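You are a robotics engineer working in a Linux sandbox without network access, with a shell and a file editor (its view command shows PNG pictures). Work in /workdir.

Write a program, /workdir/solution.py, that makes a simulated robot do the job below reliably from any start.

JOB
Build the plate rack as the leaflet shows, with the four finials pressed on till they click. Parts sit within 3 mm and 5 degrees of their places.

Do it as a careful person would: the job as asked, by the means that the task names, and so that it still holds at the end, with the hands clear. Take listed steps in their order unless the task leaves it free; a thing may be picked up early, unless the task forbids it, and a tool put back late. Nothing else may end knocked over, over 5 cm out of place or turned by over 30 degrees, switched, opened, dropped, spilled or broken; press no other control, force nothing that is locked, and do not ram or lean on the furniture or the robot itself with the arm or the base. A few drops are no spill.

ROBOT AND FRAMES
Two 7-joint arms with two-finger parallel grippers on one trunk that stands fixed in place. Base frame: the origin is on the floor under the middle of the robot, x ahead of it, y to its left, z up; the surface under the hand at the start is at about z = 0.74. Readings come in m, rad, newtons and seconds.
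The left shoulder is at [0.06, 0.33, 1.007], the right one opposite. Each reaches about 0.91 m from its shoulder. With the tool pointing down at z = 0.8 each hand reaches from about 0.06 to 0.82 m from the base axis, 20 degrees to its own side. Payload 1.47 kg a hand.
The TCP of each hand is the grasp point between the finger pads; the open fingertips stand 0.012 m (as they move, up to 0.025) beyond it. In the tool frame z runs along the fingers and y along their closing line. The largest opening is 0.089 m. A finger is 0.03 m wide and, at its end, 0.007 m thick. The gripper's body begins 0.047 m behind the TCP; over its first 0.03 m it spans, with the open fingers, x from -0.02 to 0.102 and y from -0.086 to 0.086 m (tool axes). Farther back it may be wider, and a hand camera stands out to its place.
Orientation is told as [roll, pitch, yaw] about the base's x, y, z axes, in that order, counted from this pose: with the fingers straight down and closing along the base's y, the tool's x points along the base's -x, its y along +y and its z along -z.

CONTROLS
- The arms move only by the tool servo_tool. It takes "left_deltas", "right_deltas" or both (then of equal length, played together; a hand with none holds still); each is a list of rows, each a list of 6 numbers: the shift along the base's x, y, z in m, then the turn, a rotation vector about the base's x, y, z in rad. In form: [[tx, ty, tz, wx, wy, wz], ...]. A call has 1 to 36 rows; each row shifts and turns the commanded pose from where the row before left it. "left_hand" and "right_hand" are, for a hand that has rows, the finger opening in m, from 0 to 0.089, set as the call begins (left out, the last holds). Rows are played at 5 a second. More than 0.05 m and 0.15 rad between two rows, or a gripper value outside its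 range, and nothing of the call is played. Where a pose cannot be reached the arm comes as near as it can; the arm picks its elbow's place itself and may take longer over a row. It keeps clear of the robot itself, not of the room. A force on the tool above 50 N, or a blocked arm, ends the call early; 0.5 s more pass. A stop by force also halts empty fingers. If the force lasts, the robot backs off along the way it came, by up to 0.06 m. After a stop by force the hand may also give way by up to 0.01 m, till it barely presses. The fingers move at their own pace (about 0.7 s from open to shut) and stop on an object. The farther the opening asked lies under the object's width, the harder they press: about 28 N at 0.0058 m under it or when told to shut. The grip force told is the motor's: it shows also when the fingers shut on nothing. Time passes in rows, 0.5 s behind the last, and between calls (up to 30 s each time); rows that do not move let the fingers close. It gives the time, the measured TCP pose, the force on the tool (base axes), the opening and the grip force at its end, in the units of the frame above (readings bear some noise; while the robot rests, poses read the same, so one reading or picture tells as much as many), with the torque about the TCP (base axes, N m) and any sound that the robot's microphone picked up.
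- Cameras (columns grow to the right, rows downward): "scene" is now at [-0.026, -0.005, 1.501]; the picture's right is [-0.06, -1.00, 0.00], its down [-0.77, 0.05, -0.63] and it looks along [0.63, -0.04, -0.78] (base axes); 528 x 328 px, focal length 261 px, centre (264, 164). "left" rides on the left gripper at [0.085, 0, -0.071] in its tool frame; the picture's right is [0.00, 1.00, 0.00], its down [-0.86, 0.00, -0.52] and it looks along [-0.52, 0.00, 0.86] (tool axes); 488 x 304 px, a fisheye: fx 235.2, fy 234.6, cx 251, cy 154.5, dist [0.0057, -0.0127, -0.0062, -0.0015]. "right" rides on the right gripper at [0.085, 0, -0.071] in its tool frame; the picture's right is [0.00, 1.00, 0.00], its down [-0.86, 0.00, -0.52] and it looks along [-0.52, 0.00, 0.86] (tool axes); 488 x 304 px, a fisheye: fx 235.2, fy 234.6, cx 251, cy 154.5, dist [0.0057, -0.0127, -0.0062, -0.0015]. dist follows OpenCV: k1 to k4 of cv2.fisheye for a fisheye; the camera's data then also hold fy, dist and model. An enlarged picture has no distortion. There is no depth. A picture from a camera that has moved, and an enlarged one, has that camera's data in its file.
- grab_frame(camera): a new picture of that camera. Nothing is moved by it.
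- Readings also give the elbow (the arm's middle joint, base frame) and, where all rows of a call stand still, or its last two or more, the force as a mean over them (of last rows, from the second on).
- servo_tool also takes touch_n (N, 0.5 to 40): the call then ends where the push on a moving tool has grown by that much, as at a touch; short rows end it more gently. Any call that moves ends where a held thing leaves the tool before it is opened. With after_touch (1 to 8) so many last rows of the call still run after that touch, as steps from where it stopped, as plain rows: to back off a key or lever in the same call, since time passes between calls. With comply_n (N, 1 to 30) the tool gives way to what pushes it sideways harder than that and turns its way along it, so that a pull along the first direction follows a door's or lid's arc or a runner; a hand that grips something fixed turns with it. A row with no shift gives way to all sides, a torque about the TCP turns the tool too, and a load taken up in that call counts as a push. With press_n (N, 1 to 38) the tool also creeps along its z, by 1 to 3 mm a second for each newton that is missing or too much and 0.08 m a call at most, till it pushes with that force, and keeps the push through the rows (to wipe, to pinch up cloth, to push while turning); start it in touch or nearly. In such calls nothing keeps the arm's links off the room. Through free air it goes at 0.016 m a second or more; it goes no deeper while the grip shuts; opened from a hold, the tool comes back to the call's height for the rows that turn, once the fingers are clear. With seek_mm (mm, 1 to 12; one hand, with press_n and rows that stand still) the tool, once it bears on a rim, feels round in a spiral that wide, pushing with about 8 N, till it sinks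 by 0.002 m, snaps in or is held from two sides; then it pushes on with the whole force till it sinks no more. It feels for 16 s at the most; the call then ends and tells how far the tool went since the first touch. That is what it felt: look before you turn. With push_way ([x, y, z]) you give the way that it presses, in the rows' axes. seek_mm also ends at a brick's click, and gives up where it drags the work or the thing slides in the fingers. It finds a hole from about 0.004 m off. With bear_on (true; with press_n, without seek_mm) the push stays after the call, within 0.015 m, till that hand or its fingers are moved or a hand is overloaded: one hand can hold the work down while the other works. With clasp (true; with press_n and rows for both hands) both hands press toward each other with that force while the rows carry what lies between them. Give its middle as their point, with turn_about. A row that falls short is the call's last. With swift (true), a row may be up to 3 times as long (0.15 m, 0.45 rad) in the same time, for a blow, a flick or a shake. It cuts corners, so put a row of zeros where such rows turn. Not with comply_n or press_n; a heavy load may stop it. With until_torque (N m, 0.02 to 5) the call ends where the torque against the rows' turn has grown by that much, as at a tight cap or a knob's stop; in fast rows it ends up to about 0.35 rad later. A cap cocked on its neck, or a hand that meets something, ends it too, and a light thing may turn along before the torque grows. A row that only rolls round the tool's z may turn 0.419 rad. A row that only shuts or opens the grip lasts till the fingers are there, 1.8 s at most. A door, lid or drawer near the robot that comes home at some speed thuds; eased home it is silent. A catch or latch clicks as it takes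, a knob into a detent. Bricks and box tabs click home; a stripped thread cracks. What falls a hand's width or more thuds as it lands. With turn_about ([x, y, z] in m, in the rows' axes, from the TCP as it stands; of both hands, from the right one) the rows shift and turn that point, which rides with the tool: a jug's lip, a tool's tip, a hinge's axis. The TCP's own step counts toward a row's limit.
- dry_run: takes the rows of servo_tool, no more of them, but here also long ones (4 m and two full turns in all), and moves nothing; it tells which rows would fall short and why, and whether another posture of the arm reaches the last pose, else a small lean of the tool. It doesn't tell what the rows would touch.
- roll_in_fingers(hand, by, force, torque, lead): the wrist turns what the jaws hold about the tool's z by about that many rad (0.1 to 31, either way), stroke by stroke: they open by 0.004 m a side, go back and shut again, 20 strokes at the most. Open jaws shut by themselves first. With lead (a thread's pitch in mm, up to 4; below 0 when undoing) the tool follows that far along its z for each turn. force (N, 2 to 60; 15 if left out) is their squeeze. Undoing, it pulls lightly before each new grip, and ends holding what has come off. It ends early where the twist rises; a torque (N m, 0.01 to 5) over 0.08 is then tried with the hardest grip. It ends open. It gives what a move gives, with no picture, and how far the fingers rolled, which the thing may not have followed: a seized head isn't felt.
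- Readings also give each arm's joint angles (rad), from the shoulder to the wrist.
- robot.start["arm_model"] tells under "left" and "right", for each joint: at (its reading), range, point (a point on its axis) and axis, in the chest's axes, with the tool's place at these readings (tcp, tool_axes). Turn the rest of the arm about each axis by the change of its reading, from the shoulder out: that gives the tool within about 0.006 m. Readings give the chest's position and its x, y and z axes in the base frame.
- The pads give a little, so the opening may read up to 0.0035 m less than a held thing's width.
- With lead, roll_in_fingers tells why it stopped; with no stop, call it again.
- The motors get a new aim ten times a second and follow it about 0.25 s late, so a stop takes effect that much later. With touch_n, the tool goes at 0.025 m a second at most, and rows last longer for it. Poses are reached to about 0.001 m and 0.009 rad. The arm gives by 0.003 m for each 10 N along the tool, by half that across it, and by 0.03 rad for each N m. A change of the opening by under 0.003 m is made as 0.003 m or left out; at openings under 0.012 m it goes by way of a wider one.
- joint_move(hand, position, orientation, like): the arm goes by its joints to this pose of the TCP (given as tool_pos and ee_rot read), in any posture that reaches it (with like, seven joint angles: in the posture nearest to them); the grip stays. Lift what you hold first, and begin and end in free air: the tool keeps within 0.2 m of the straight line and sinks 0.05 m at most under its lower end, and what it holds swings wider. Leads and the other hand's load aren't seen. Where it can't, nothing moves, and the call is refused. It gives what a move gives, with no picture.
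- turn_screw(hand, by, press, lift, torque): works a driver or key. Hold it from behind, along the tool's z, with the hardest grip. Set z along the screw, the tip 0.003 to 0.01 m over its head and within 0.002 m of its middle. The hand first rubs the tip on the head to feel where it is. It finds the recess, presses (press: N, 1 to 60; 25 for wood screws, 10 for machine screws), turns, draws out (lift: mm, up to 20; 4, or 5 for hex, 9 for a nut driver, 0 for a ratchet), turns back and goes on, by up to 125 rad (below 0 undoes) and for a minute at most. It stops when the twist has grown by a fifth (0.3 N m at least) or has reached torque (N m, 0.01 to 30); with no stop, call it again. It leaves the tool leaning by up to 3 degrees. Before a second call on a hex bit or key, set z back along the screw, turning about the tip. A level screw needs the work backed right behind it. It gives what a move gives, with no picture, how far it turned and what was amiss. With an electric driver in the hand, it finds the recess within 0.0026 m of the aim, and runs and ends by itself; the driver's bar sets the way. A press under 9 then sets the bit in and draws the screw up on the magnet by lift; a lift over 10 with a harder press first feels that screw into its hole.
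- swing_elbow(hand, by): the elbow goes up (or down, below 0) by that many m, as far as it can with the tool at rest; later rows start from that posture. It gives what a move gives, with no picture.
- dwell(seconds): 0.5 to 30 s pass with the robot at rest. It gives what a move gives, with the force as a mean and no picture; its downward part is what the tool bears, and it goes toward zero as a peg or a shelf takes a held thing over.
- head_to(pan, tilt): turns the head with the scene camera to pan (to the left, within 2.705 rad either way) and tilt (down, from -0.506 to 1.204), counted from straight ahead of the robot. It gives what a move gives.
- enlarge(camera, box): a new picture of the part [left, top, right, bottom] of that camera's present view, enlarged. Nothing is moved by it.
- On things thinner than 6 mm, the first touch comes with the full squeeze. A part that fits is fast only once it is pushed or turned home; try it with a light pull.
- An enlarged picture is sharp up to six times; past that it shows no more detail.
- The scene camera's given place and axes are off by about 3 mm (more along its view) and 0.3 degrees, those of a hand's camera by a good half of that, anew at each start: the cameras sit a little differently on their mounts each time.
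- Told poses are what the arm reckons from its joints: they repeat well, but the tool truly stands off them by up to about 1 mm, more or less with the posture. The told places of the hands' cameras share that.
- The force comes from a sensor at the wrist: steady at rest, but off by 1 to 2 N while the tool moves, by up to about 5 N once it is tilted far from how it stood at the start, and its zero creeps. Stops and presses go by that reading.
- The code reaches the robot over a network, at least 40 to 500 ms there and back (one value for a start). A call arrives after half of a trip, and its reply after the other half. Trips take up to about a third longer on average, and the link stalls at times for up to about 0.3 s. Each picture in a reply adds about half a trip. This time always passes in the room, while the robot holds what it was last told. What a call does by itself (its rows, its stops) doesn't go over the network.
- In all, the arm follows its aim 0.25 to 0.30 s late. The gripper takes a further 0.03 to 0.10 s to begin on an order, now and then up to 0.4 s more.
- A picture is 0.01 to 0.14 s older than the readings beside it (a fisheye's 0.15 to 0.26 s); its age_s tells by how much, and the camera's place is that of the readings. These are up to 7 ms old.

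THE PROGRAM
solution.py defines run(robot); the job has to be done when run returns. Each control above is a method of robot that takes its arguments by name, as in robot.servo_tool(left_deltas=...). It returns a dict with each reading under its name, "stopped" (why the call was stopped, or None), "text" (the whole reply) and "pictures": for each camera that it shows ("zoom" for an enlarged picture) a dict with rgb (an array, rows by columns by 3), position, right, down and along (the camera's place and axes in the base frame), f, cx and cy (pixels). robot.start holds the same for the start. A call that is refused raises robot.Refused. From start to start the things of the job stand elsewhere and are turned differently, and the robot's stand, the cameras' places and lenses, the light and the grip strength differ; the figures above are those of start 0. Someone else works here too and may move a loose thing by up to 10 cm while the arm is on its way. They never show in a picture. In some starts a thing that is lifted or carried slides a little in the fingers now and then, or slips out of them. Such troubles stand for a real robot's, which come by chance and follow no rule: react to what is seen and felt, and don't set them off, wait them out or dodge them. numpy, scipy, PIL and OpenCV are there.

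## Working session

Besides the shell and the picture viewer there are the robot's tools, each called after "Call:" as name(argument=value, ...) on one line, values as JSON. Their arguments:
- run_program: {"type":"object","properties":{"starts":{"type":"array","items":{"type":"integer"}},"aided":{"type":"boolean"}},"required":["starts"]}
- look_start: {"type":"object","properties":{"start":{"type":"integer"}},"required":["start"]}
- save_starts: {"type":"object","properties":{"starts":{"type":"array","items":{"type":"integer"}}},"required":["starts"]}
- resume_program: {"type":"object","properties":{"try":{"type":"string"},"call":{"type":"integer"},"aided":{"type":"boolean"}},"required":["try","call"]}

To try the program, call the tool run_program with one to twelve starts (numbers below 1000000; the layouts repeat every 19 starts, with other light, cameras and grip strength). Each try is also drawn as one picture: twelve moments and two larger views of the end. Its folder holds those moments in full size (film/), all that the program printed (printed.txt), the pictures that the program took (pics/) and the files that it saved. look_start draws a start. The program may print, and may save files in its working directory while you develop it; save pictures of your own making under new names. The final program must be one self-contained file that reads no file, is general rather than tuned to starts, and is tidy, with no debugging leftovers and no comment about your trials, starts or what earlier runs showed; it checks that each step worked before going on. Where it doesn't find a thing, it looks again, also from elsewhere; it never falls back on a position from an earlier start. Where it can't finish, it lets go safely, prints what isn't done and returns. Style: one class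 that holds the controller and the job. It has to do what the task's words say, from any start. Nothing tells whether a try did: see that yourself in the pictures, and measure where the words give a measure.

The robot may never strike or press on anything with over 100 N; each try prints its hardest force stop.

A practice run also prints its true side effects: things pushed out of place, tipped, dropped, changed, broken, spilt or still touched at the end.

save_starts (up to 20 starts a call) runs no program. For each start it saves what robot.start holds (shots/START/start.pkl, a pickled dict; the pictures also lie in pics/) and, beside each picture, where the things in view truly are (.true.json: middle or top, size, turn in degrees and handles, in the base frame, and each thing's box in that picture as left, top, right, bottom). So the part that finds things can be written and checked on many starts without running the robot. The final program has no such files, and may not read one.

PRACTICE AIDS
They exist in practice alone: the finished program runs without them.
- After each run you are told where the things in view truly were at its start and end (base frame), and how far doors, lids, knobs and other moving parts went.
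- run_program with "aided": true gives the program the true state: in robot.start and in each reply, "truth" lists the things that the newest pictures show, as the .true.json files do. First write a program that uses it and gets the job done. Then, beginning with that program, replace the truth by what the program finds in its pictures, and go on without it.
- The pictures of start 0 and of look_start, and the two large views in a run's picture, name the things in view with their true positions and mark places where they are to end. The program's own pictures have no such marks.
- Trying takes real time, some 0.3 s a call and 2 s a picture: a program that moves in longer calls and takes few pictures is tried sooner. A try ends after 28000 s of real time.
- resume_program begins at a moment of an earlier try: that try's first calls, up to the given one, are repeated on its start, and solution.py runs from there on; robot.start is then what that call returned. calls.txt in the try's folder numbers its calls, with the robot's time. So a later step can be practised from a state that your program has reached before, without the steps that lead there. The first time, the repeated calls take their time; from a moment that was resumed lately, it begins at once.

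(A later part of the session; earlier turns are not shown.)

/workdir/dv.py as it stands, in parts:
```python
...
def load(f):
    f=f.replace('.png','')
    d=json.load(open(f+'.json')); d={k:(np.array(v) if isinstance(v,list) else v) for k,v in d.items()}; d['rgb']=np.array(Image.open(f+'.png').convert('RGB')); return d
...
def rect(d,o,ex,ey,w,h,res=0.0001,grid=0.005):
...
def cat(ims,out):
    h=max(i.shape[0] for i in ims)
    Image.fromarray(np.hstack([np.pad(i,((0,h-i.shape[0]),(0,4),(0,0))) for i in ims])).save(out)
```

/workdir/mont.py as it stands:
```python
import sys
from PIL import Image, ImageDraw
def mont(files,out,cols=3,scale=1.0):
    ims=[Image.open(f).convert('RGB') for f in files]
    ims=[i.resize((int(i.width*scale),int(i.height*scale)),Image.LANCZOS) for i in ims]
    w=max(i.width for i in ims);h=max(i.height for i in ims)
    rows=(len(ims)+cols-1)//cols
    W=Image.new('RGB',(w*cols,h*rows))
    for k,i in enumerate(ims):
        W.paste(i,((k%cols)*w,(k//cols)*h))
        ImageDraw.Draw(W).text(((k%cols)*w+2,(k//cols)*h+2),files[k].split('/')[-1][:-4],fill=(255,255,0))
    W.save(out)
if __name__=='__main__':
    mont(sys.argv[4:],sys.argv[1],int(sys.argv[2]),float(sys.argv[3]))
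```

View /workdir/m.png

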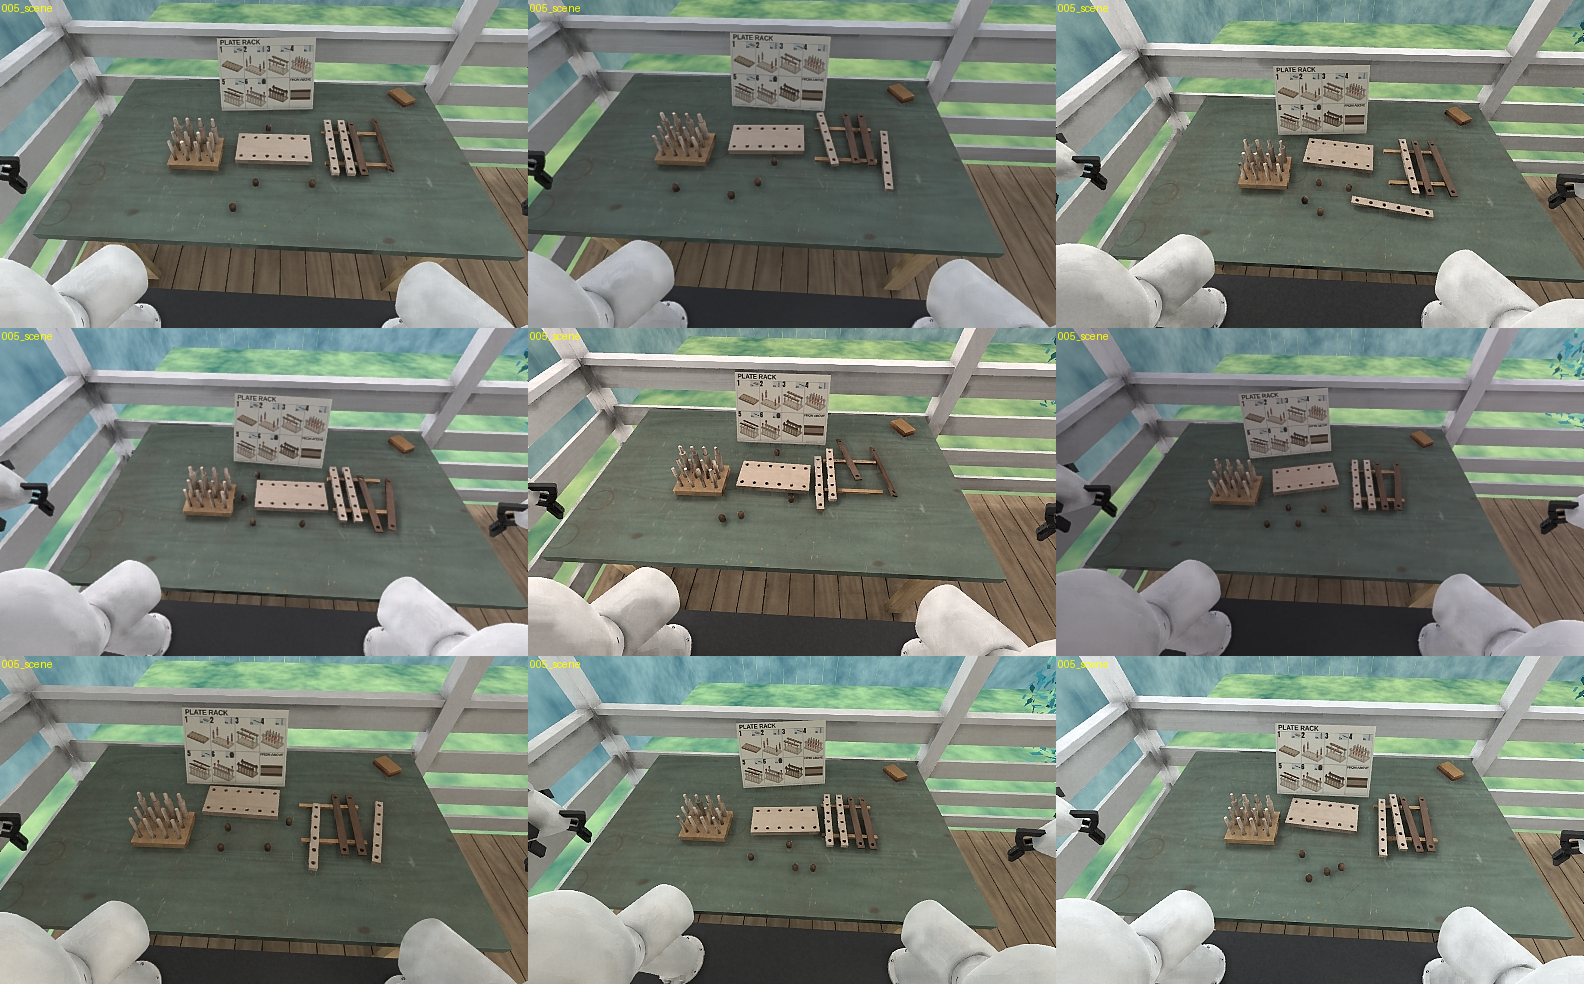

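View /workdir/m1.png

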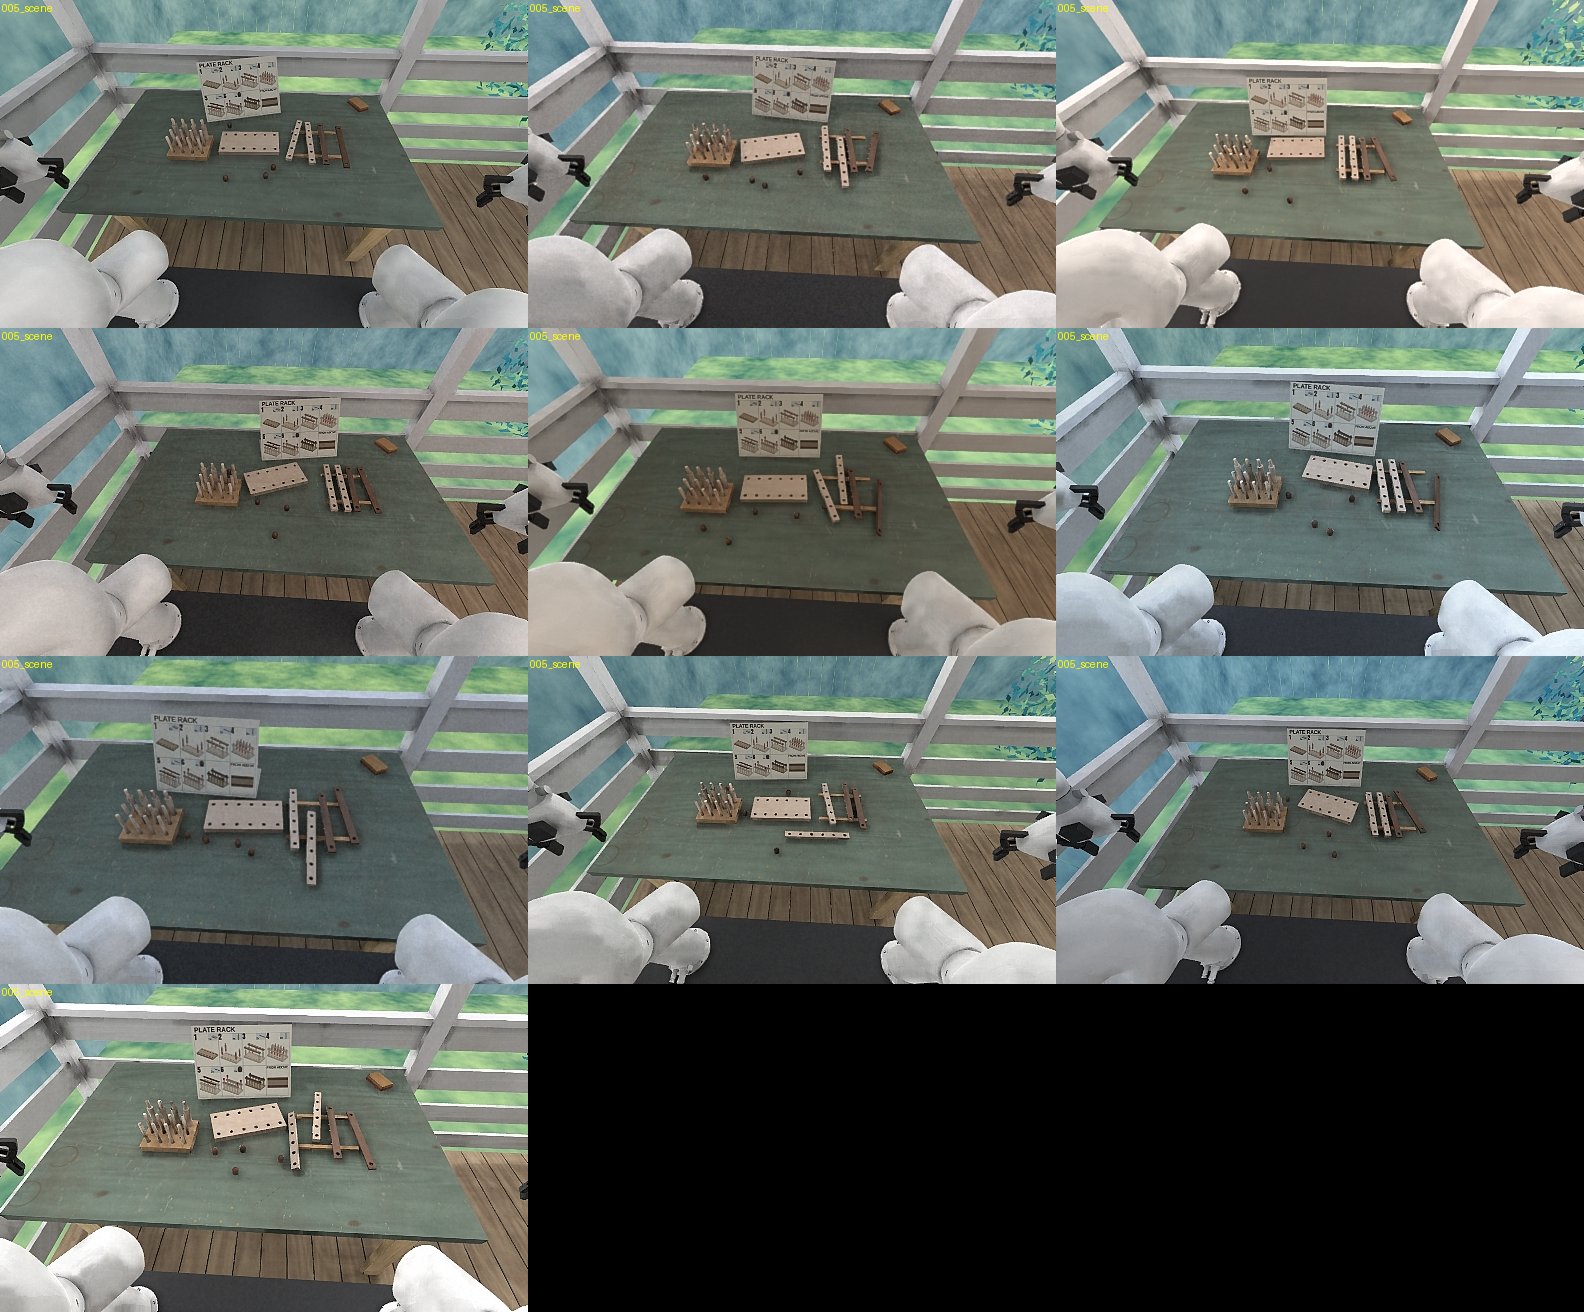

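```bash
cd /workdir && ls runs/008_start11/pics | head -60; cat runs/008_start11/pics/031_zoom.json; python3 -c "
from dv import *
d=load('runs/008_start11/pics/031_zoom')
t=load('runs/008_start11/pics/034_zoom')
print(d['position'],d['along'])
c=np.array([0.394,0.154,0.756]); v=c-d['position']; v[2]=0; v/=np.linalg.norm(v); ex=np.array([v[1],-v[0],0])
cat([rect(d,c,ex,[0,0,-1],0.05,0.055,0.0001),rect(t,[0.394,0.154,0.76],[0,-1,0],[-1,0,0],0.05,0.055,0.0001)],'m.png')
"; ls runs/003_start7/pics runs/004_start7/pics runs/005_start7/pics | grep png | tr '\n' ' '
```

```text
000_left.json
000_left.png
000_right.json
000_right.png
000_scene.json
000_scene.png
010_scene.json
010_scene.png
015_scene.json
015_scene.png
019_scene.json
019_scene.png
024_scene.json
024_scene.png
031_zoom.json
031_zoom.png
034_zoom.json
034_zoom.png
039_zoom.json
039_zoom.png
042_zoom.json
042_zoom.png
044_zoom.json
044_zoom.png
045_zoom.json
045_zoom.png
046_right.json
046_right.png
{"position": [0.3909, -0.0748, 0.8956], "right": [1.0, 0.0051, -0.0044], "down": [0.0001, -0.6572, -0.7537], "along": [-0.0067, 0.7537, -0.6571], "f": 1359.6, "cx": 212.7, "cy": 484.7, "age_s": 0.188}[ 0.3909 -0.0748  0.8956] [-0.0067  0.7537 -0.6571]
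000_left.png 000_right.png 000_scene.png 044_left.png 045_zoom.png 047_left.png 051_left.png 055_zoom.png 056_zoom.png 063_right.png 064_zoom.png 065_zoom.png 066_zoom.png 067_zoom.png 000_left.png 000_right.png 000_scene.png 047_left.png 048_zoom.png 050_left.png 055_left.png 059_zoom.png 060_zoom.png 065_right.png 066_zoom.png 068_zoom.png 069_zoom.png 070_zoom.png 000_left.png 000_right.png 000_scene.png 042_left.png 043_zoom.png 044_zoom.png 045_zoom.png 053_scene.png 057_right.png 058_zoom.png 059_zoom.png 
```

View /workdir/m.png

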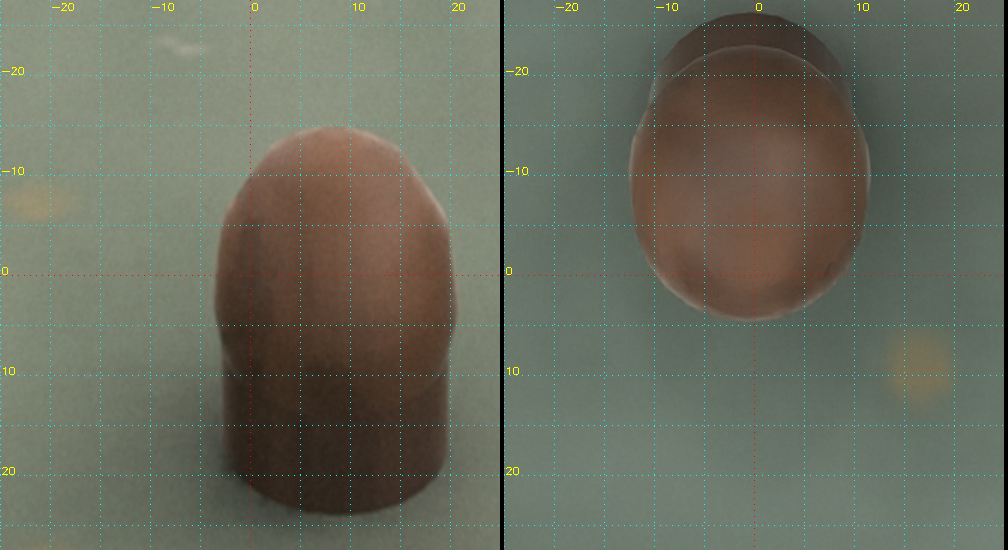

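```bash
cd /workdir && python3 mont.py m.png 4 0.85 runs/005_start7/pics/04{2_left,3_zoom,4_zoom,5_zoom}.png runs/004_start7/pics/0{48,59,60,66}_zoom.png runs/003_start7/pics/0{45,55,56,64}_zoom.png
```

```text
(no output)
```

View /workdir/m.png

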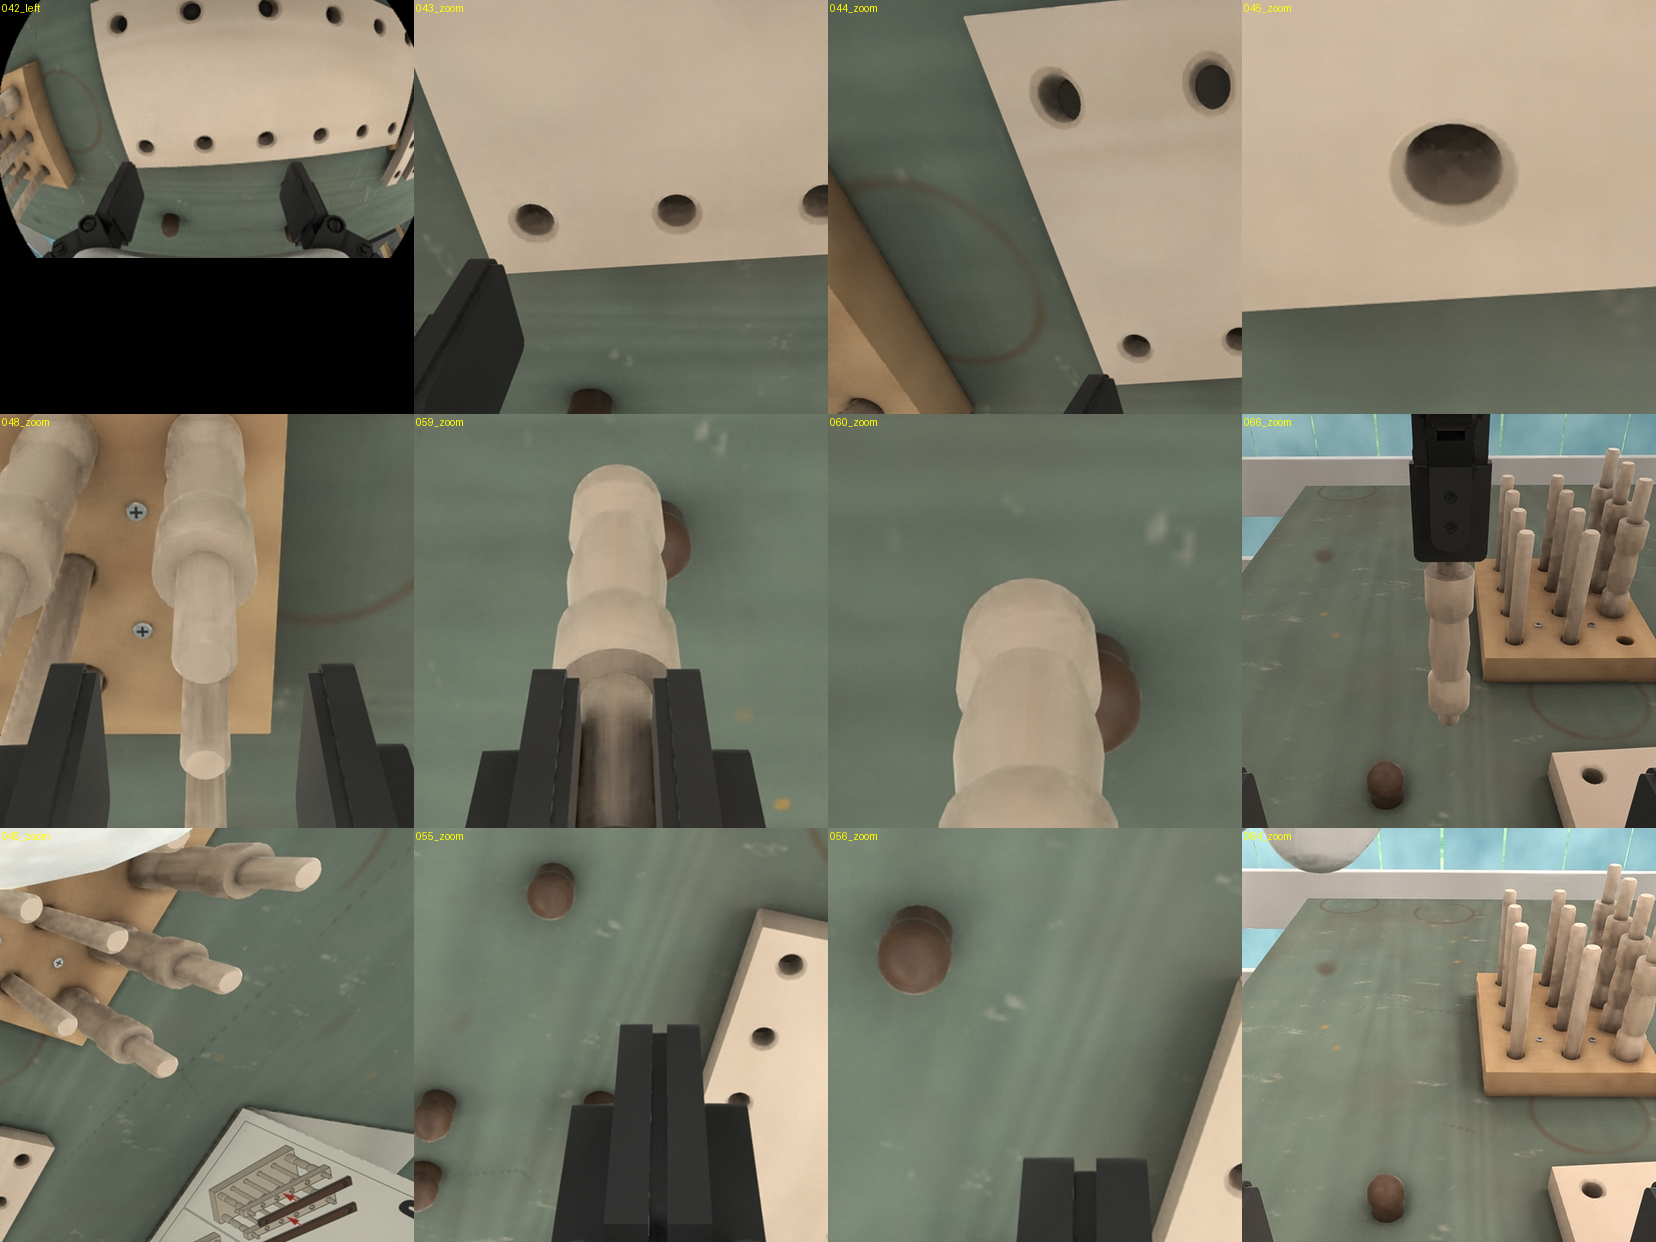

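```bash
mkdir -p /workdir/src && cd /workdir && cat > src/a_head.py <<'EOF'
"""Builds the plate rack: posts, rails, dowels, cap strips and finials, in the leaflet's order.

The head camera finds the parts. Their outlines are then fitted in close pictures, before each
grasp, in the hand and against the rack. Every step is felt, checked, and repeated if it failed.
Lengths are in metres. A pose is a 4x4 matrix in the robot's base frame; a part's own frame has
its origin in the middle of its underside, z up and x along its length.
"""
import itertools
from types import SimpleNamespace

import cv2
import numpy as np
from scipy.spatial.transform import Rotation

TABLE = 0.74
UP = np.array([0.0, 0.0, 1.0])
SIDE = {'left': 1, 'right': -1}
TOOL_AT_REST = np.diag([-1.0, 1.0, -1.0])

# Boards: length, width, thickness, then their holes and the holes' chamfer.
BORE = 0.0067
PITCHES = (-0.125, -0.075, -0.025, 0.025, 0.075, 0.125)
ROWS = (-0.05, 0.05)
BOARDS = {
    'base': ((0.29, 0.144, 0.022), list(itertools.product(PITCHES, ROWS)), 0.002),
    'rail': ((0.29, 0.028, 0.016), [(x, 0.0) for x in PITCHES], 0.0015),
    'strip': ((0.29, 0.028, 0.008), [(-0.125, 0.0), (0.125, 0.0)], 0.0015),
    'holder': ((0.19, 0.15, 0.026), [], 0.0),
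    'batten': ((0.226, 0.016, 0.012), [], 0.0),
    'leaflet': ((0.44, 0.01, 0.31), [], 0.0),
}
# Turned parts: radius and height along the profile, from the foot up.
TURNED = {kind: np.array(profile) / 1000 for kind, profile in {
    'dowel': [(4.85, 0), (6.35, 1.5), (6.35, 113.5), (4.85, 115)],
    'post': [(4.85, 0), (6.35, 1.5), (6.35, 14), (12, 14), (12, 32), (9, 38), (11, 57), (9, 76),
             (12, 82), (12, 100), (6.35, 100), (6.35, 130.5), (4.85, 132)],
    'finial': [(11, 0), (11, 10), (12, 16), (11, 22), (7, 28), (0.5, 31)],
}.items()}
# The same as stacks of cylinders (radius, from, to), for clearance and for what hides what.
STACKS = {
    'dowel': [(0.00635, 0.0, 0.115)],
    'post': [(0.00635, 0.0, 0.132), (0.012, 0.014, 0.032), (0.0105, 0.032, 0.082),
             (0.012, 0.082, 0.1)],
    'finial': [(0.011, 0.0, 0.022), (0.007, 0.022, 0.03)],
}


def turn(vector):
    """Rotation matrix of a rotation vector."""
    return Rotation.from_rotvec(vector).as_matrix()


def pose(position=(0, 0, 0), rotation=None):
    matrix = np.eye(4)
    matrix[:3, 3] = position
    if rotation is not None:
        matrix[:3, :3] = rotation
    return matrix


def upright(position, yaw=0.0):
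    return pose(position, turn(yaw * UP))


def inverse(frame):
    return pose(-frame[:3, :3].T @ frame[:3, 3], frame[:3, :3].T)


def apply(frame, points):
    return np.asarray(points) @ frame[:3, :3].T + frame[:3, 3]


def twist(step):
    """The pose given by six numbers: a shift and a rotation vector."""
    return pose(step[:3], turn(step[3:]))


def untwist(frame):
    return np.r_[frame[:3, 3], Rotation.from_matrix(frame[:3, :3]).as_rotvec()]


def yaw_of(frame):
    return np.arctan2(frame[1, 0], frame[0, 0])


def lean_of(frame):
    return np.arccos(np.clip(frame[2, 2], -1, 1))


def wrap(angle, period=2 * np.pi):
    return (angle + period / 2) % period - period / 2


def length(vectors):
    return np.linalg.norm(vectors, axis=-1)


def spread(start, stop, step):
    """Evenly spaced values about a step apart, half a step in from both ends."""
    count = max(1, round(abs(stop - start) / step))
    return start + (stop - start) * (np.arange(count) + 0.5) / count


def solids(kind, frame):
    """A part as boxes and cylinders: (pose of the middle, half sizes, is it round)."""
    if kind in BOARDS:
        half = np.array(BOARDS[kind][0]) / 2
        return [(frame @ pose(half * UP), half, False)]
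    return [(frame @ pose((low + high) / 2 * UP), np.array([r, r, (high - low) / 2]), True)
            for r, low, high in STACKS[kind]]


def corners(solid):
    frame, half, is_round = solid
    if is_round:
        ring = [(np.cos(a), np.sin(a)) for a in np.arange(8) * np.pi / 4]
    else:
        ring = [(1, 1), (1, -1), (-1, -1), (-1, 1)]
    return apply(frame, half * [(x, y, z) for x, y in ring for z in (-1, 1)])


def distance(points, solid):
    """Signed distance of points from a solid."""
    frame, half, is_round = solid
    local = (points - frame[:3, 3]) @ frame[:3, :3]
    over = abs(local) - half
    if is_round:
        over = np.stack([length(local[..., :2]) - half[0], over[..., 2]], -1)
    return length(np.maximum(over, 0)) + np.minimum(over.max(-1), 0)


def hidden(points, eye, solid, grow):
    """Which points the solid, grown by that much, hides from the eye."""
    frame, half, is_round = solid
    half = half + grow
    start = (points - frame[:3, 3]) @ frame[:3, :3]
    ray = (eye - points) @ frame[:3, :3] + 1e-12
    ends = np.stack([(-half - start) / ray, (half - start) / ray])
    enter, leave = ends.min(0).max(1), ends.max(0).min(1)
    if is_round:
        square = (ray[:, :2] ** 2).sum(1)
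        middle = -(start[:, :2] * ray[:, :2]).sum(1) / square
        chord = middle ** 2 - ((start[:, :2] ** 2).sum(1) - half[0] ** 2) / square
        chord = np.sign(chord) * np.sqrt(abs(chord))
        enter, leave = np.maximum(enter, middle - chord), np.minimum(leave, middle + chord)
    return (leave > enter) & (enter < 1) & (leave * length(ray) > 3 * max(grow, 0))


def turned_outline(profile, eye, step):
    """Points and tangents of the silhouette of a profile turned about z."""
    run = np.diff(np.r_[[(0, profile[0, 1])], profile, [(0, profile[-1, 1])]], axis=0)
    off_axis, bearing = length(eye[:2]), np.arctan2(eye[1], eye[0])
    points, tangents = [], []
    for k, (r, z) in enumerate(profile):
        angle = spread(0, 2 * np.pi, step / r)
        facing = [rise * (off_axis * np.cos(angle - bearing) - r) - out * (eye[2] - z) > 0
                  for out, rise in run[k:k + 2]]
        convex = run[k, 0] * run[k + 1, 1] > run[k, 1] * run[k + 1, 0]
        for a in angle[(facing[0] != facing[1]) & convex]:
            points.append((r * np.cos(a), r * np.sin(a), z))
            tangents.append((-np.sin(a), np.cos(a), 0))
        out, rise = run[k + 1]
        if rise > step and abs(r + out / rise * (eye[2] - z)) < off_axis:
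            limb = np.arccos((r + out / rise * (eye[2] - z)) / off_axis)
            for a in (bearing - limb, bearing + limb):
                radial = np.array([np.cos(a), np.sin(a), 0])
                for share in spread(0, 1, step / rise):
                    points.append((r + share * out) * radial + (z + share * rise) * UP)
                    tangents.append((out * radial + rise * UP) / np.hypot(out, rise))
    return points, tangents


def board_outline(kind, eye, step):
    """Points and tangents of a board's visible edges and of the rims of its holes."""
    size, holes, chamfer = BOARDS[kind]
    half = np.array(size) / 2
    from_middle = eye - half * UP
    points, tangents = [], []
    for axis, signs in itertools.product(range(3), itertools.product((-1, 1), repeat=2)):
        across = [k for k in range(3) if k != axis]
        if (from_middle[across] * signs > half[across]).any():
            for along in spread(-half[axis], half[axis], 2 * step):
                points.append(np.insert(half[across] * signs, axis, along) + half * UP)
                tangents.append(np.eye(3)[axis])
    face = np.sign(from_middle[2])
    for hole, a in itertools.product(holes, spread(0, 2 * np.pi, min(step / BORE, 0.5))):
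        radial = np.array([np.cos(a), np.sin(a), 0])
        sight = from_middle - (*hole, face * half[2])
        if sight @ radial < face * sight[2]:
            rim = BORE * radial + face * (half[2] - chamfer) * UP
        else:
            rim = (BORE + chamfer) * radial + face * half[2] * UP
        points.append(rim + (*hole, half[2]))
        tangents.append((-radial[1], radial[0], 0))
    return points, tangents


def outline(kind, frame, eye, step):
    """Where a part at that pose shows edges to the eye: points and tangents."""
    eye = apply(inverse(frame), eye)
    if kind in BOARDS:
        points, tangents = board_outline(kind, eye, step)
    else:
        points, tangents = turned_outline(TURNED[kind], eye, step)
    return (apply(frame, np.reshape(points, (-1, 3))),
            np.reshape(tangents, (-1, 3)) @ frame[:3, :3].T)


def project(view, points):
    """Pixels of points in an undistorted picture, and their depths."""
    local = (points - view.pose[:3, 3]) @ view.pose[:3, :3]
    depth = np.maximum(local[..., 2], 1e-3)
    return view.f * local[..., :2] / depth[..., None] + view.centre, depth


def pixel_motion(view, points, frame):
    """How the points' pixels move with a small twist of a frame that carries them: N x 2 x 6."""
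    local = (points - view.pose[:3, 3]) @ view.pose[:3, :3]
    axes = view.pose[:3, :3].T
    slope = axes[:2] - local[:, :2, None] / local[:, 2, None, None] * axes[2]
    slope = slope @ frame[:3, :3] * (view.f / local[:, 2, None, None])
    lever = apply(inverse(frame), points)
    return np.concatenate([slope, np.cross(lever[:, None], slope)], 2)


def sample(image, pixels):
    pixels = pixels.astype(np.float32)
    return cv2.remap(image, pixels[..., 0], pixels[..., 1], cv2.INTER_LINEAR,
                     borderMode=cv2.BORDER_REPLICATE)


def blur(image, sigma):
    return cv2.GaussianBlur(image, (0, 0), sigma)
EOF
cat > src/c_fit.py <<'EOF'

    # ------------------------------------------------------------------ fitting outlines

    def view_of(self, camera, picture):
        """An enlarged picture with its camera's corrected pose, and the hands as they stood."""
        axes = np.array([picture['right'], picture['down'], picture['along']], float).T
        told = pose(picture['position'], Rotation.from_matrix(axes).as_matrix())
        return SimpleNamespace(
            camera=camera, told=told, pose=told @ twist(self.mount[camera]), f=picture['f'],
            centre=np.array([picture['cx'], picture['cy']]) - 0.5, maps={},
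            rgb=blur(np.asarray(picture['rgb'], np.float32), 0.7), screens=self.hand_screens(camera))

    def edge_points(self, view, things):
        """The things' outline points that the view shows, with their normals in the picture."""
        eye = view.pose[:3, 3]
        points, tangents, owners = [], [], []
        for k, thing in enumerate(things):
            step = np.clip(5 * length(thing.pose[:3, 3] - eye) / view.f, 0.0012, 0.004)
            where, along = outline(thing.kind, thing.pose, eye, step)
            points.append(where)
            tangents.append(along)
            owners.append(np.full(len(where), k))
        points, tangents, owners = map(np.concatenate, (points, tangents, owners))
        pixels, depth = project(view, points)
        along = project(view, points + 1e-4 * tangents)[0] - pixels
        keep = ((pixels > 6) & (pixels < np.array(view.rgb.shape[1::-1]) - 7)).all(1)
        keep &= (depth > 0.03) & (length(along) * depth / view.f > 2e-5)
        for solid in view.screens:
            keep[keep] = ~hidden(points[keep], eye, solid, 0.0005)
        for other in self.things:
            own = np.array([other is thing for thing in things])[owners]
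            for solid in solids(other.kind, other.pose):
                for among, grow in ((keep & ~own, 0.0004), (keep & own, -0.0007)):
                    if among.any() and (grow > 0 or solid[2]):
                        keep[among] = ~hidden(points[among], eye, solid, grow)
        along = along[keep] / length(along[keep])[:, None]
        return SimpleNamespace(points=points[keep], pixels=pixels[keep],
                               normals=along[:, ::-1] * (1, -1),
                               unit=np.maximum(0.8, 0.00025 * view.f / depth[keep]))

    @staticmethod
    def edge_maps(view, reach):
        """For twelve directions, how much of an edge lies within that many pixels."""
        if 0 not in view.maps:
            level = blur(view.rgb.mean(2), 4)[..., None] + 25
            gx = cv2.Sobel(view.rgb, -1, 1, 0) / (8 * level)
            gy = cv2.Sobel(view.rgb, -1, 0, 1) / (8 * level)
            xx, xy, yy = (blur((a * b).mean(2), 1.2) for a, b in ((gx, gx), (gx, gy), (gy, gy)))
            across = [np.sqrt(abs(xx * c * c + 2 * xy * c * s + yy * s * s))
                      for c, s in ((np.cos(a), np.sin(a)) for a in np.arange(12) * np.pi / 12)]
            excess = [np.maximum(across[k] - 1.5 * across[k - 6], 0) for k in range(12)]
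            view.maps[0] = np.array([e / (e + 0.012) for e in excess], np.float32)
        if reach not in view.maps:
            disc = cv2.getStructuringElement(cv2.MORPH_ELLIPSE, (reach | 1, reach | 1))
            view.maps[reach] = np.array([blur(cv2.dilate(m, disc), reach / 2)
                                         for m in view.maps[0]])
        return view.maps[reach]

    def search(self, views, group):
        """Moves a group to the pose within its doubt that puts its outline on the most edges."""
        sigma = np.r_[group.sigma, np.zeros(2 * len(views))]
        seen = []
        for k, view in enumerate(views):
            edge = self.edge_points(view, group.things)
            if len(edge.points) >= 8:
                few = slice(None, None, 1 + len(edge.points) // 250)
                motion = np.zeros((len(edge.points[few]), 2, len(sigma)))
                motion[..., :6] = pixel_motion(view, edge.points[few], group.frame)
                motion[..., 6 + 2 * k:8 + 2 * k] = np.eye(2)
                sigma[6 + 2 * k:8 + 2 * k] = (len(views) > 1) * 2 * np.median(edge.unit)
                angle = np.arctan2(edge.normals[few, 1], edge.normals[few, 0])
                seen.append((view, edge.pixels[few], motion,
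                             np.round(angle * 12 / np.pi).astype(int) % 12))
        if not seen:
            return
        best, width = np.zeros((1, len(sigma))), 1.0
        for count in (3000, 1200, 1000, 800, 600, 600):
            tries = best[self.random.integers(len(best), size=count)]
            tries = np.r_[best, tries + width * self.random.normal(size=tries.shape)]
            score = -0.004 * (tries ** 2).sum(1)
            for view, pixels, motion, direction in seen:
                scatter = 0.3 * width * np.sqrt(((motion * sigma) ** 2).sum((1, 2)).mean())
                maps = self.edge_maps(view, int(2 ** np.clip(np.round(np.log2(scatter)), 0, 4)))
                x, y = np.moveaxis(pixels[..., None] + motion @ (tries * sigma).T + 0.5, 1, 0)
                x = np.clip(x, 0, maps.shape[2] - 1).astype(int)
                y = np.clip(y, 0, maps.shape[1] - 1).astype(int)
                score += maps[direction[:, None], y, x].mean(0) / len(seen)
            best, width = tries[np.argsort(-score)[:30]], width * 0.45
        self.shift_group(group, best[0, :6] * group.sigma)

    def match(self, view, group, window):
        """Pairs the group's outline points with the nearest clear edges of the picture."""
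        edge = self.edge_points(view, group.things)
        if len(edge.points) < 8:
            return None
        steps = np.arange(-2 * window - 2, 2 * window + 3) / 2
        across = edge.normals * edge.unit[:, None]
        line = edge.pixels[:, None] + steps[:, None] * across[:, None]
        colour = np.mean([sample(view.rgb, line + side * edge.normals[:, None, ::-1] * (1, -1))
                          for side in (-1.5, 0, 1.5)], 0)
        change = length(colour[:, 2:] - colour[:, :-2]) / (colour.mean((1, 2))[:, None] + 25)
        before, at, after = change[:, :-2], change[:, 1:-1], change[:, 2:]
        merit = at / (at + 0.15) * ((at >= before) & (at > after))
        pick = (np.arange(len(at)), (merit / (1 + (steps[2:-2] / window) ** 2)).argmax(1))
        bend = np.minimum(before[pick] - 2 * at[pick] + after[pick], -1e-6)
        offset = steps[2:-2][pick[1]] + np.clip((before[pick] - after[pick]) / bend / 4, -0.3, 0.3)
        return SimpleNamespace(
            view=view, group=group, local=apply(inverse(group.frame), edge.points),
            target=edge.pixels + offset[:, None] * across, normals=edge.normals / edge.unit[:, None],
            trust=np.clip(merit[pick] * 5 - 0.4, 0, 1), miss=offset)

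    @staticmethod
    def group(things, sigma, frame=None):
        """Things that move as one, with the doubt about each of the six motions of a frame."""
        frame = things[0].pose.copy() if frame is None else frame
        return SimpleNamespace(things=things, frame=frame, start=frame, sigma=np.array(sigma),
                               quality=0.0, count=0)

    @staticmethod
    def shift_group(group, step):
        moved = group.frame @ twist(step)
        for thing in group.things:
            thing.pose = moved @ inverse(group.frame) @ thing.pose
        group.frame = moved

    def adjust(self, matches, groups, mounts, doubt, tolerance):
        """One robust least-squares step for the groups' poses and the cameras' mounts."""
        cameras = list(mounts)
        sigma = np.concatenate([g.sigma for g in groups] + [doubt[c] for c in cameras])
        off = np.concatenate([untwist(inverse(g.start) @ g.frame) for g in groups]
                             + [mounts[c] - self.mount[c] for c in cameras])
        normal, pull = np.diag(sigma ** -2.0), -off / sigma ** 2
        for m in matches:
            points = apply(m.group.frame, m.local)
            m.miss = ((m.target - project(m.view, points)[0]) * m.normals).sum(1)
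            slope = np.zeros((len(points), len(sigma) // 6, 6))
            own = [g is m.group for g in groups].index(True)
            for column, frame, sign in ((own, m.group.frame, 1),
                                        (len(groups) + cameras.index(m.view.camera), m.view.pose, -1)):
                slope[:, column] = sign * np.einsum('ni,nij->nj', m.normals,
                                                    pixel_motion(m.view, points, frame))
            slope = slope.reshape(len(points), -1)
            weight = m.trust / (1 + (m.miss / tolerance) ** 2) ** 2 * min(1, 100 / len(points))
            normal += slope.T @ (weight[:, None] * slope)
            pull += slope.T @ (weight * m.miss)
        steps = np.linalg.solve(normal, pull).reshape(-1, 6)
        for group, step in zip(groups, steps):
            self.shift_group(group, step)
        for camera, step in zip(cameras, steps[len(groups):]):
            mounts[camera] = mounts[camera] + step
        for m in matches:
            m.view.pose = m.view.told @ twist(mounts[m.view.camera])

    def fit(self, views, groups, search=True):
        """Fits groups of things to the views; each group's quality is the share of it found."""
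        mounts = {view.camera: self.mount[view.camera] for view in views}
        for view in views:
            view.pose = view.told @ twist(mounts[view.camera])
        for group in groups if search else ():
            self.search(views, group)
        matches = []
        for window in (6, 4, 3, 2):
            matches = [self.match(view, group, window) for view in views for group in groups]
            matches = [m for m in matches if m]
            for tolerance in (window, window / 2, window / 2):
                self.adjust(matches, groups, mounts, MOUNT_PLAY, tolerance)
        for group in groups:
            found = [m.trust * (abs(m.miss) < 1.2) for m in matches if m.group is group]
            group.count = sum(map(len, found))
            group.quality = sum(map(sum, found)) / max(group.count, 20)
        return matches
EOF
cat > vt.py <<'EOF'
# offline helper: builds the class without a robot
import numpy as np, cv2, json, glob, os, sys, time
from PIL import Image
from dv import load, cat
np.set_printoptions(precision=4,suppress=True,linewidth=160)
def overlay(S,view,things,scale=1,matches=None):
    im=np.clip(view.rgb,0,255).astype(np.uint8).copy()
    if scale!=1: im=cv2.resize(im,None,fx=scale,fy=scale,interpolation=cv2.INTER_CUBIC)
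    if matches is None:
        for u in S.edge_points(view,things).pixels:
            cv2.circle(im,tuple(int(round(x*16)) for x in (u+0.5)*scale-0.5),12,(255,0,0),-1,cv2.LINE_AA,4)
    return im
EOF
cat > t1.py <<'EOF'
from vt import *
exec(open('src/a_head.py').read()+'''
MOUNT_PLAY={c:np.array([1e-5]*6) for c in ('left','right','scene')}
class J:
    def __init__(self):
        self.mount={c:np.zeros(6) for c in MOUNT_PLAY}; self.things=[]; self.random=np.random.default_rng(0)
    def hand_screens(self,c): return []
'''+open('src/c_fit.py').read())
S=J()
f=SimpleNamespace(kind='finial',pose=upright([0.40,0.154,0.74])); S.things=[f]
ims=[]
for n in ('031','034'):
    v=S.view_of('right' if n=='031' else 'left',load(f'runs/008_start11/pics/{n}_zoom'))
    g=S.group([f],[.005,.005,1e-5,1e-5,1e-5,1e-5]); t=time.time(); S.fit([v],[g]); print(f.pose[:3,3],g.quality,g.count,time.time()-t)
    u=project(v,f.pose[:3,3]+[0,0,.015])[0].astype(int)*2
    ims.append(overlay(S,v,[f],2)[max(0,u[1]-260):u[1]+260,max(0,u[0]-230):u[0]+230])
cat(ims,'m.png')
EOF
python3 t1.py
```

```text
[0.4025 0.1535 0.74  ] 0.8 85 0.23444461822509766
[0.4021 0.1545 0.74  ] 0.7375886 104 0.19917941093444824
```

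View /workdir/m.png

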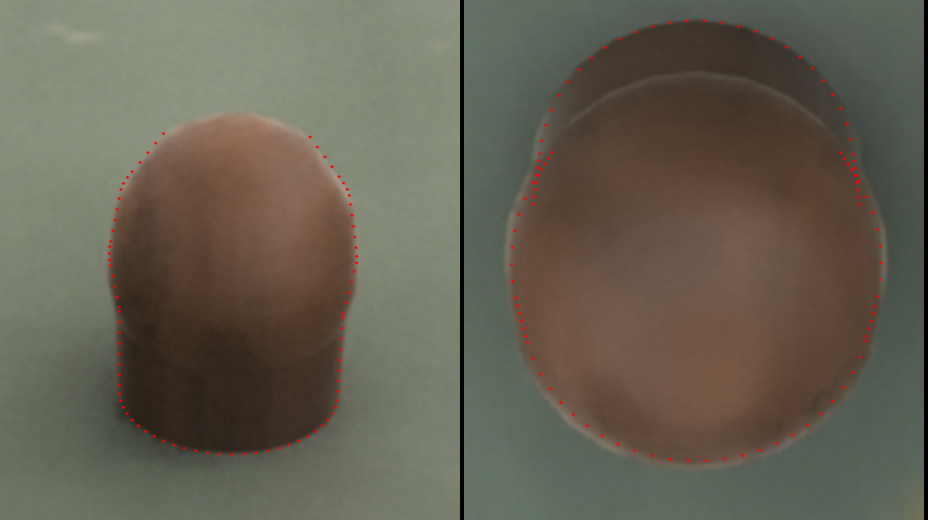

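```bash
cd /workdir && cat > t2.py <<'EOF'
exec(open('t1.py').read().split('f=Simple')[0])
for n,c in (('031',[0.4025,0.1535,0.74]),('034',[0.4021,0.1545,0.74])):
    v=S.view_of('right',load(f'runs/008_start11/pics/{n}_zoom'))
    a=np.log((v.rgb[...,0]+5)/(v.rgb[...,1]+5)); a=(a>0.03).astype(np.float32); a=blur(a,1)
    out=[]
    for z in np.arange(0,0.036,0.001):
        rs=np.arange(0.0005,0.015,0.0001); an=np.linspace(0,2*np.pi,90)
        P=np.array(c)+np.stack([rs[:,None]*np.cos(an),rs[:,None]*np.sin(an),0*rs[:,None]*an+z],-1)
        m=(sample(a,project(v,P)[0])>0.5).mean(1)
        k=np.where(m>0.95)[0]; out.append((round(z*1000),round(rs[k[-1]]*1000,1) if len(k) else 0))
    print(n,[(a,float(b)) for a,b in out])
EOF
python3 t2.py; python3 mont.py m.png 3 1.1 runs/008_start11/pics/0{39,42,44}_zoom.png runs/004_start7/pics/0{68,69,70}_zoom.png
```

```text
031 [(0, 10.7), (1, 11.3), (2, 11.3), (3, 11.4), (4, 11.3), (5, 11.3), (6, 11.3), (7, 11.3), (8, 11.3), (9, 11.3), (10, 11.4), (11, 11.6), (12, 11.8), (13, 12.1), (14, 12.2), (15, 12.2), (16, 12.0), (17, 11.9), (18, 11.8), (19, 11.7), (20, 11.6), (21, 11.4), (22, 10.8), (23, 10.1), (24, 9.5), (25, 8.8), (26, 8.2), (27, 7.4), (28, 5.8), (29, 4.1), (30, 2.3), (31, 0.0), (32, 0.0), (33, 0.0), (34, 0.0), (35, 0.0)]
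034 [(0, 10.9), (1, 11.1), (2, 11.1), (3, 11.2), (4, 11.2), (5, 11.2), (6, 11.4), (7, 11.4), (8, 11.5), (9, 11.6), (10, 11.7), (11, 11.9), (12, 12.0), (13, 12.1), (14, 12.2), (15, 12.3), (16, 12.2), (17, 12.2), (18, 12.1), (19, 11.9), (20, 11.8), (21, 11.6), (22, 11.4), (23, 10.9), (24, 10.4), (25, 9.9), (26, 9.3), (27, 8.8), (28, 8.2), (29, 7.7), (30, 7.1), (31, 6.6), (32, 6.0), (33, 5.5), (34, 5.0), (35, 4.4)]
```

View /workdir/m.png

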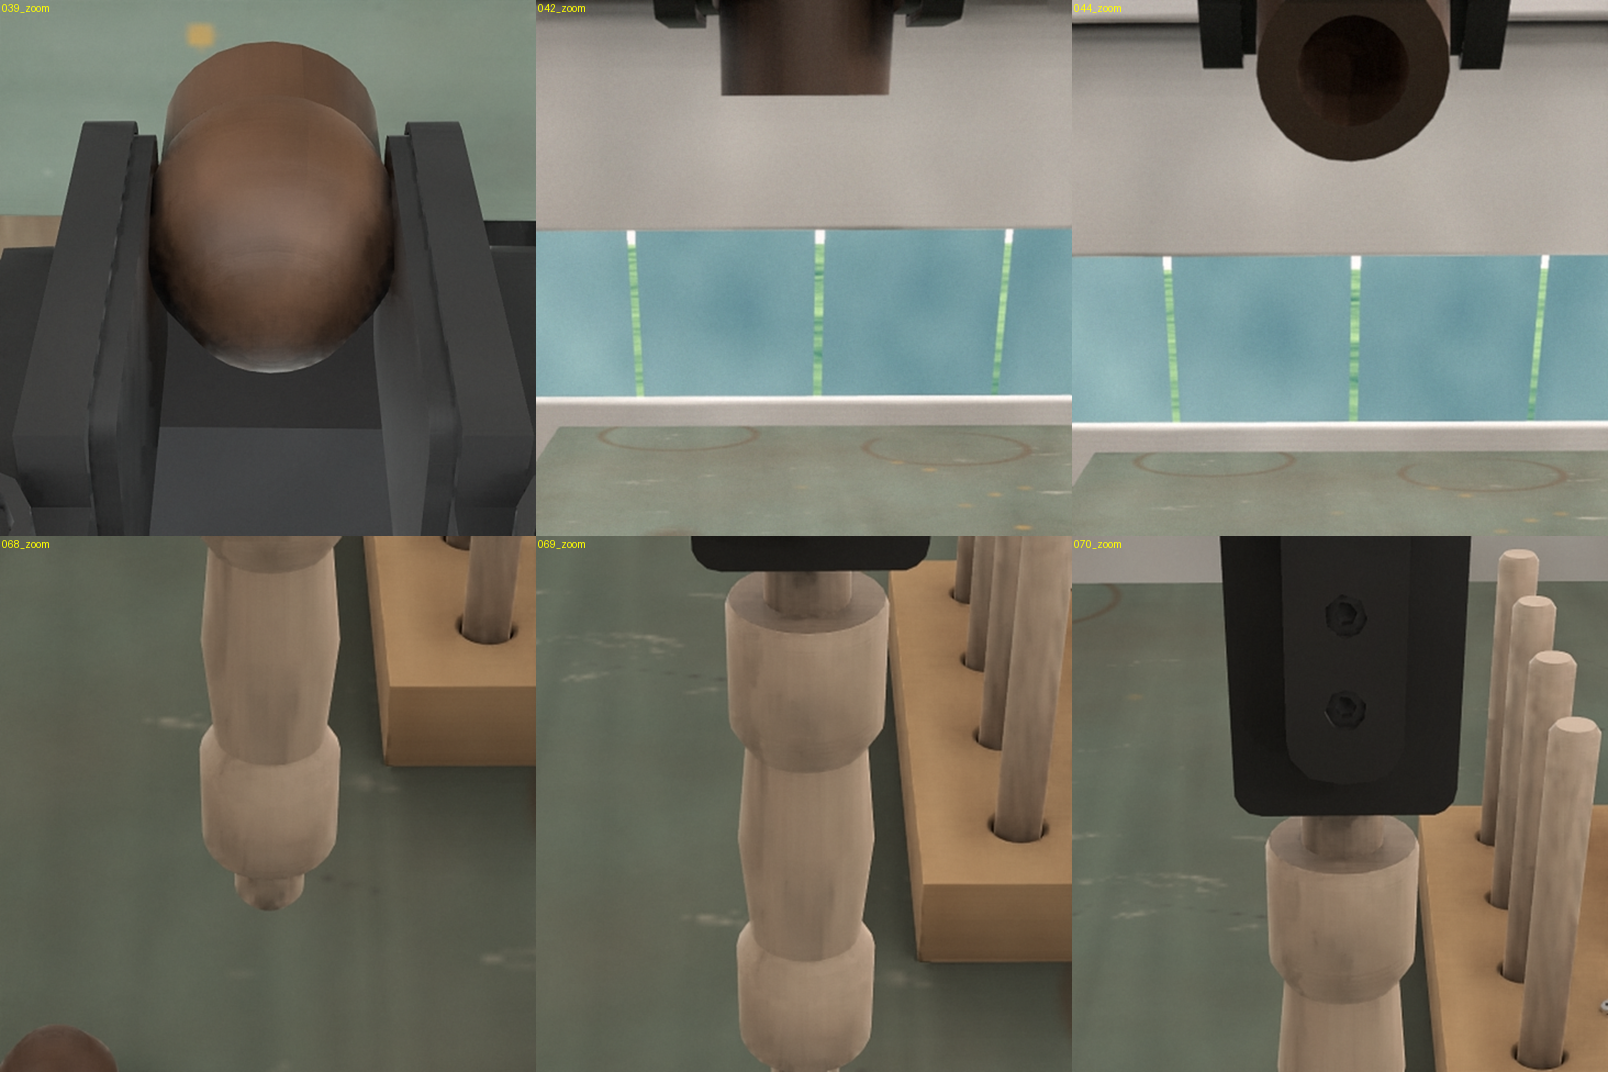

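```bash
cd /workdir && cat > t2.py <<'EOF'
exec(open('t1.py').read().split('f=Simple')[0])
from scipy.optimize import minimize
vs=[S.view_of('right',load(f'runs/004_start7/pics/{n}_zoom')) for n in ('068','069','070')]
print(open('runs/004_start7/printed.txt').read()[-900:])
EOF
python3 t2.py
```

```text
311, 221] (488, 488, 3) 910.2 243.8 216.1
zoom [211, 84, 291, 164] (488, 488, 3) 1376.9 243.8 431.1
ik [ 0.231  -0.4302 -0.      2.3617 -0.      1.2102 -0.7689] 2.5874539976722618e-12
jm None 76.4 [ 0.3998 -0.2503  1.0006] [0.227, -0.433, 0.0, 2.361, 0.003, 1.211, -0.771]
go right t=79.3 p=[ 0.4208 -0.0996  0.9003] err=[0.8 0.4 0.3] rot=[-2.9013 -9.4881 -3.4227] F=[-0.2, -0.1, 0.1] o=0.0889 ff=0.1
go right t=81.3 p=[0.449  0.0508 0.9   ] err=[-1.   0.8  0. ] rot=[2.0893 5.5432 0.3219] F=[-0.1, -0.3, 0.3] o=0.0889 ff=0.1
zoom [162, 34, 342, 214] (488, 488, 3) 548.0 240.7 333.0
zoom [212, 113, 292, 193] (488, 488, 3) 1403.8 237.8 253.3
zoom [212, 84, 292, 164] (488, 488, 3) 1376.9 237.6 431.1
zoom [212, 49, 292, 129] (488, 488, 3) 1288.7 237.7 628.2
[{'name': 'corner post', 'centre': [0.45, 0.2, 0.862], 'size': [0.024, 0.024, 0.132], 'yaw': -90.0, 'tilt': 0, 'foot_top_z': [0.796, 0.928]}]
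```

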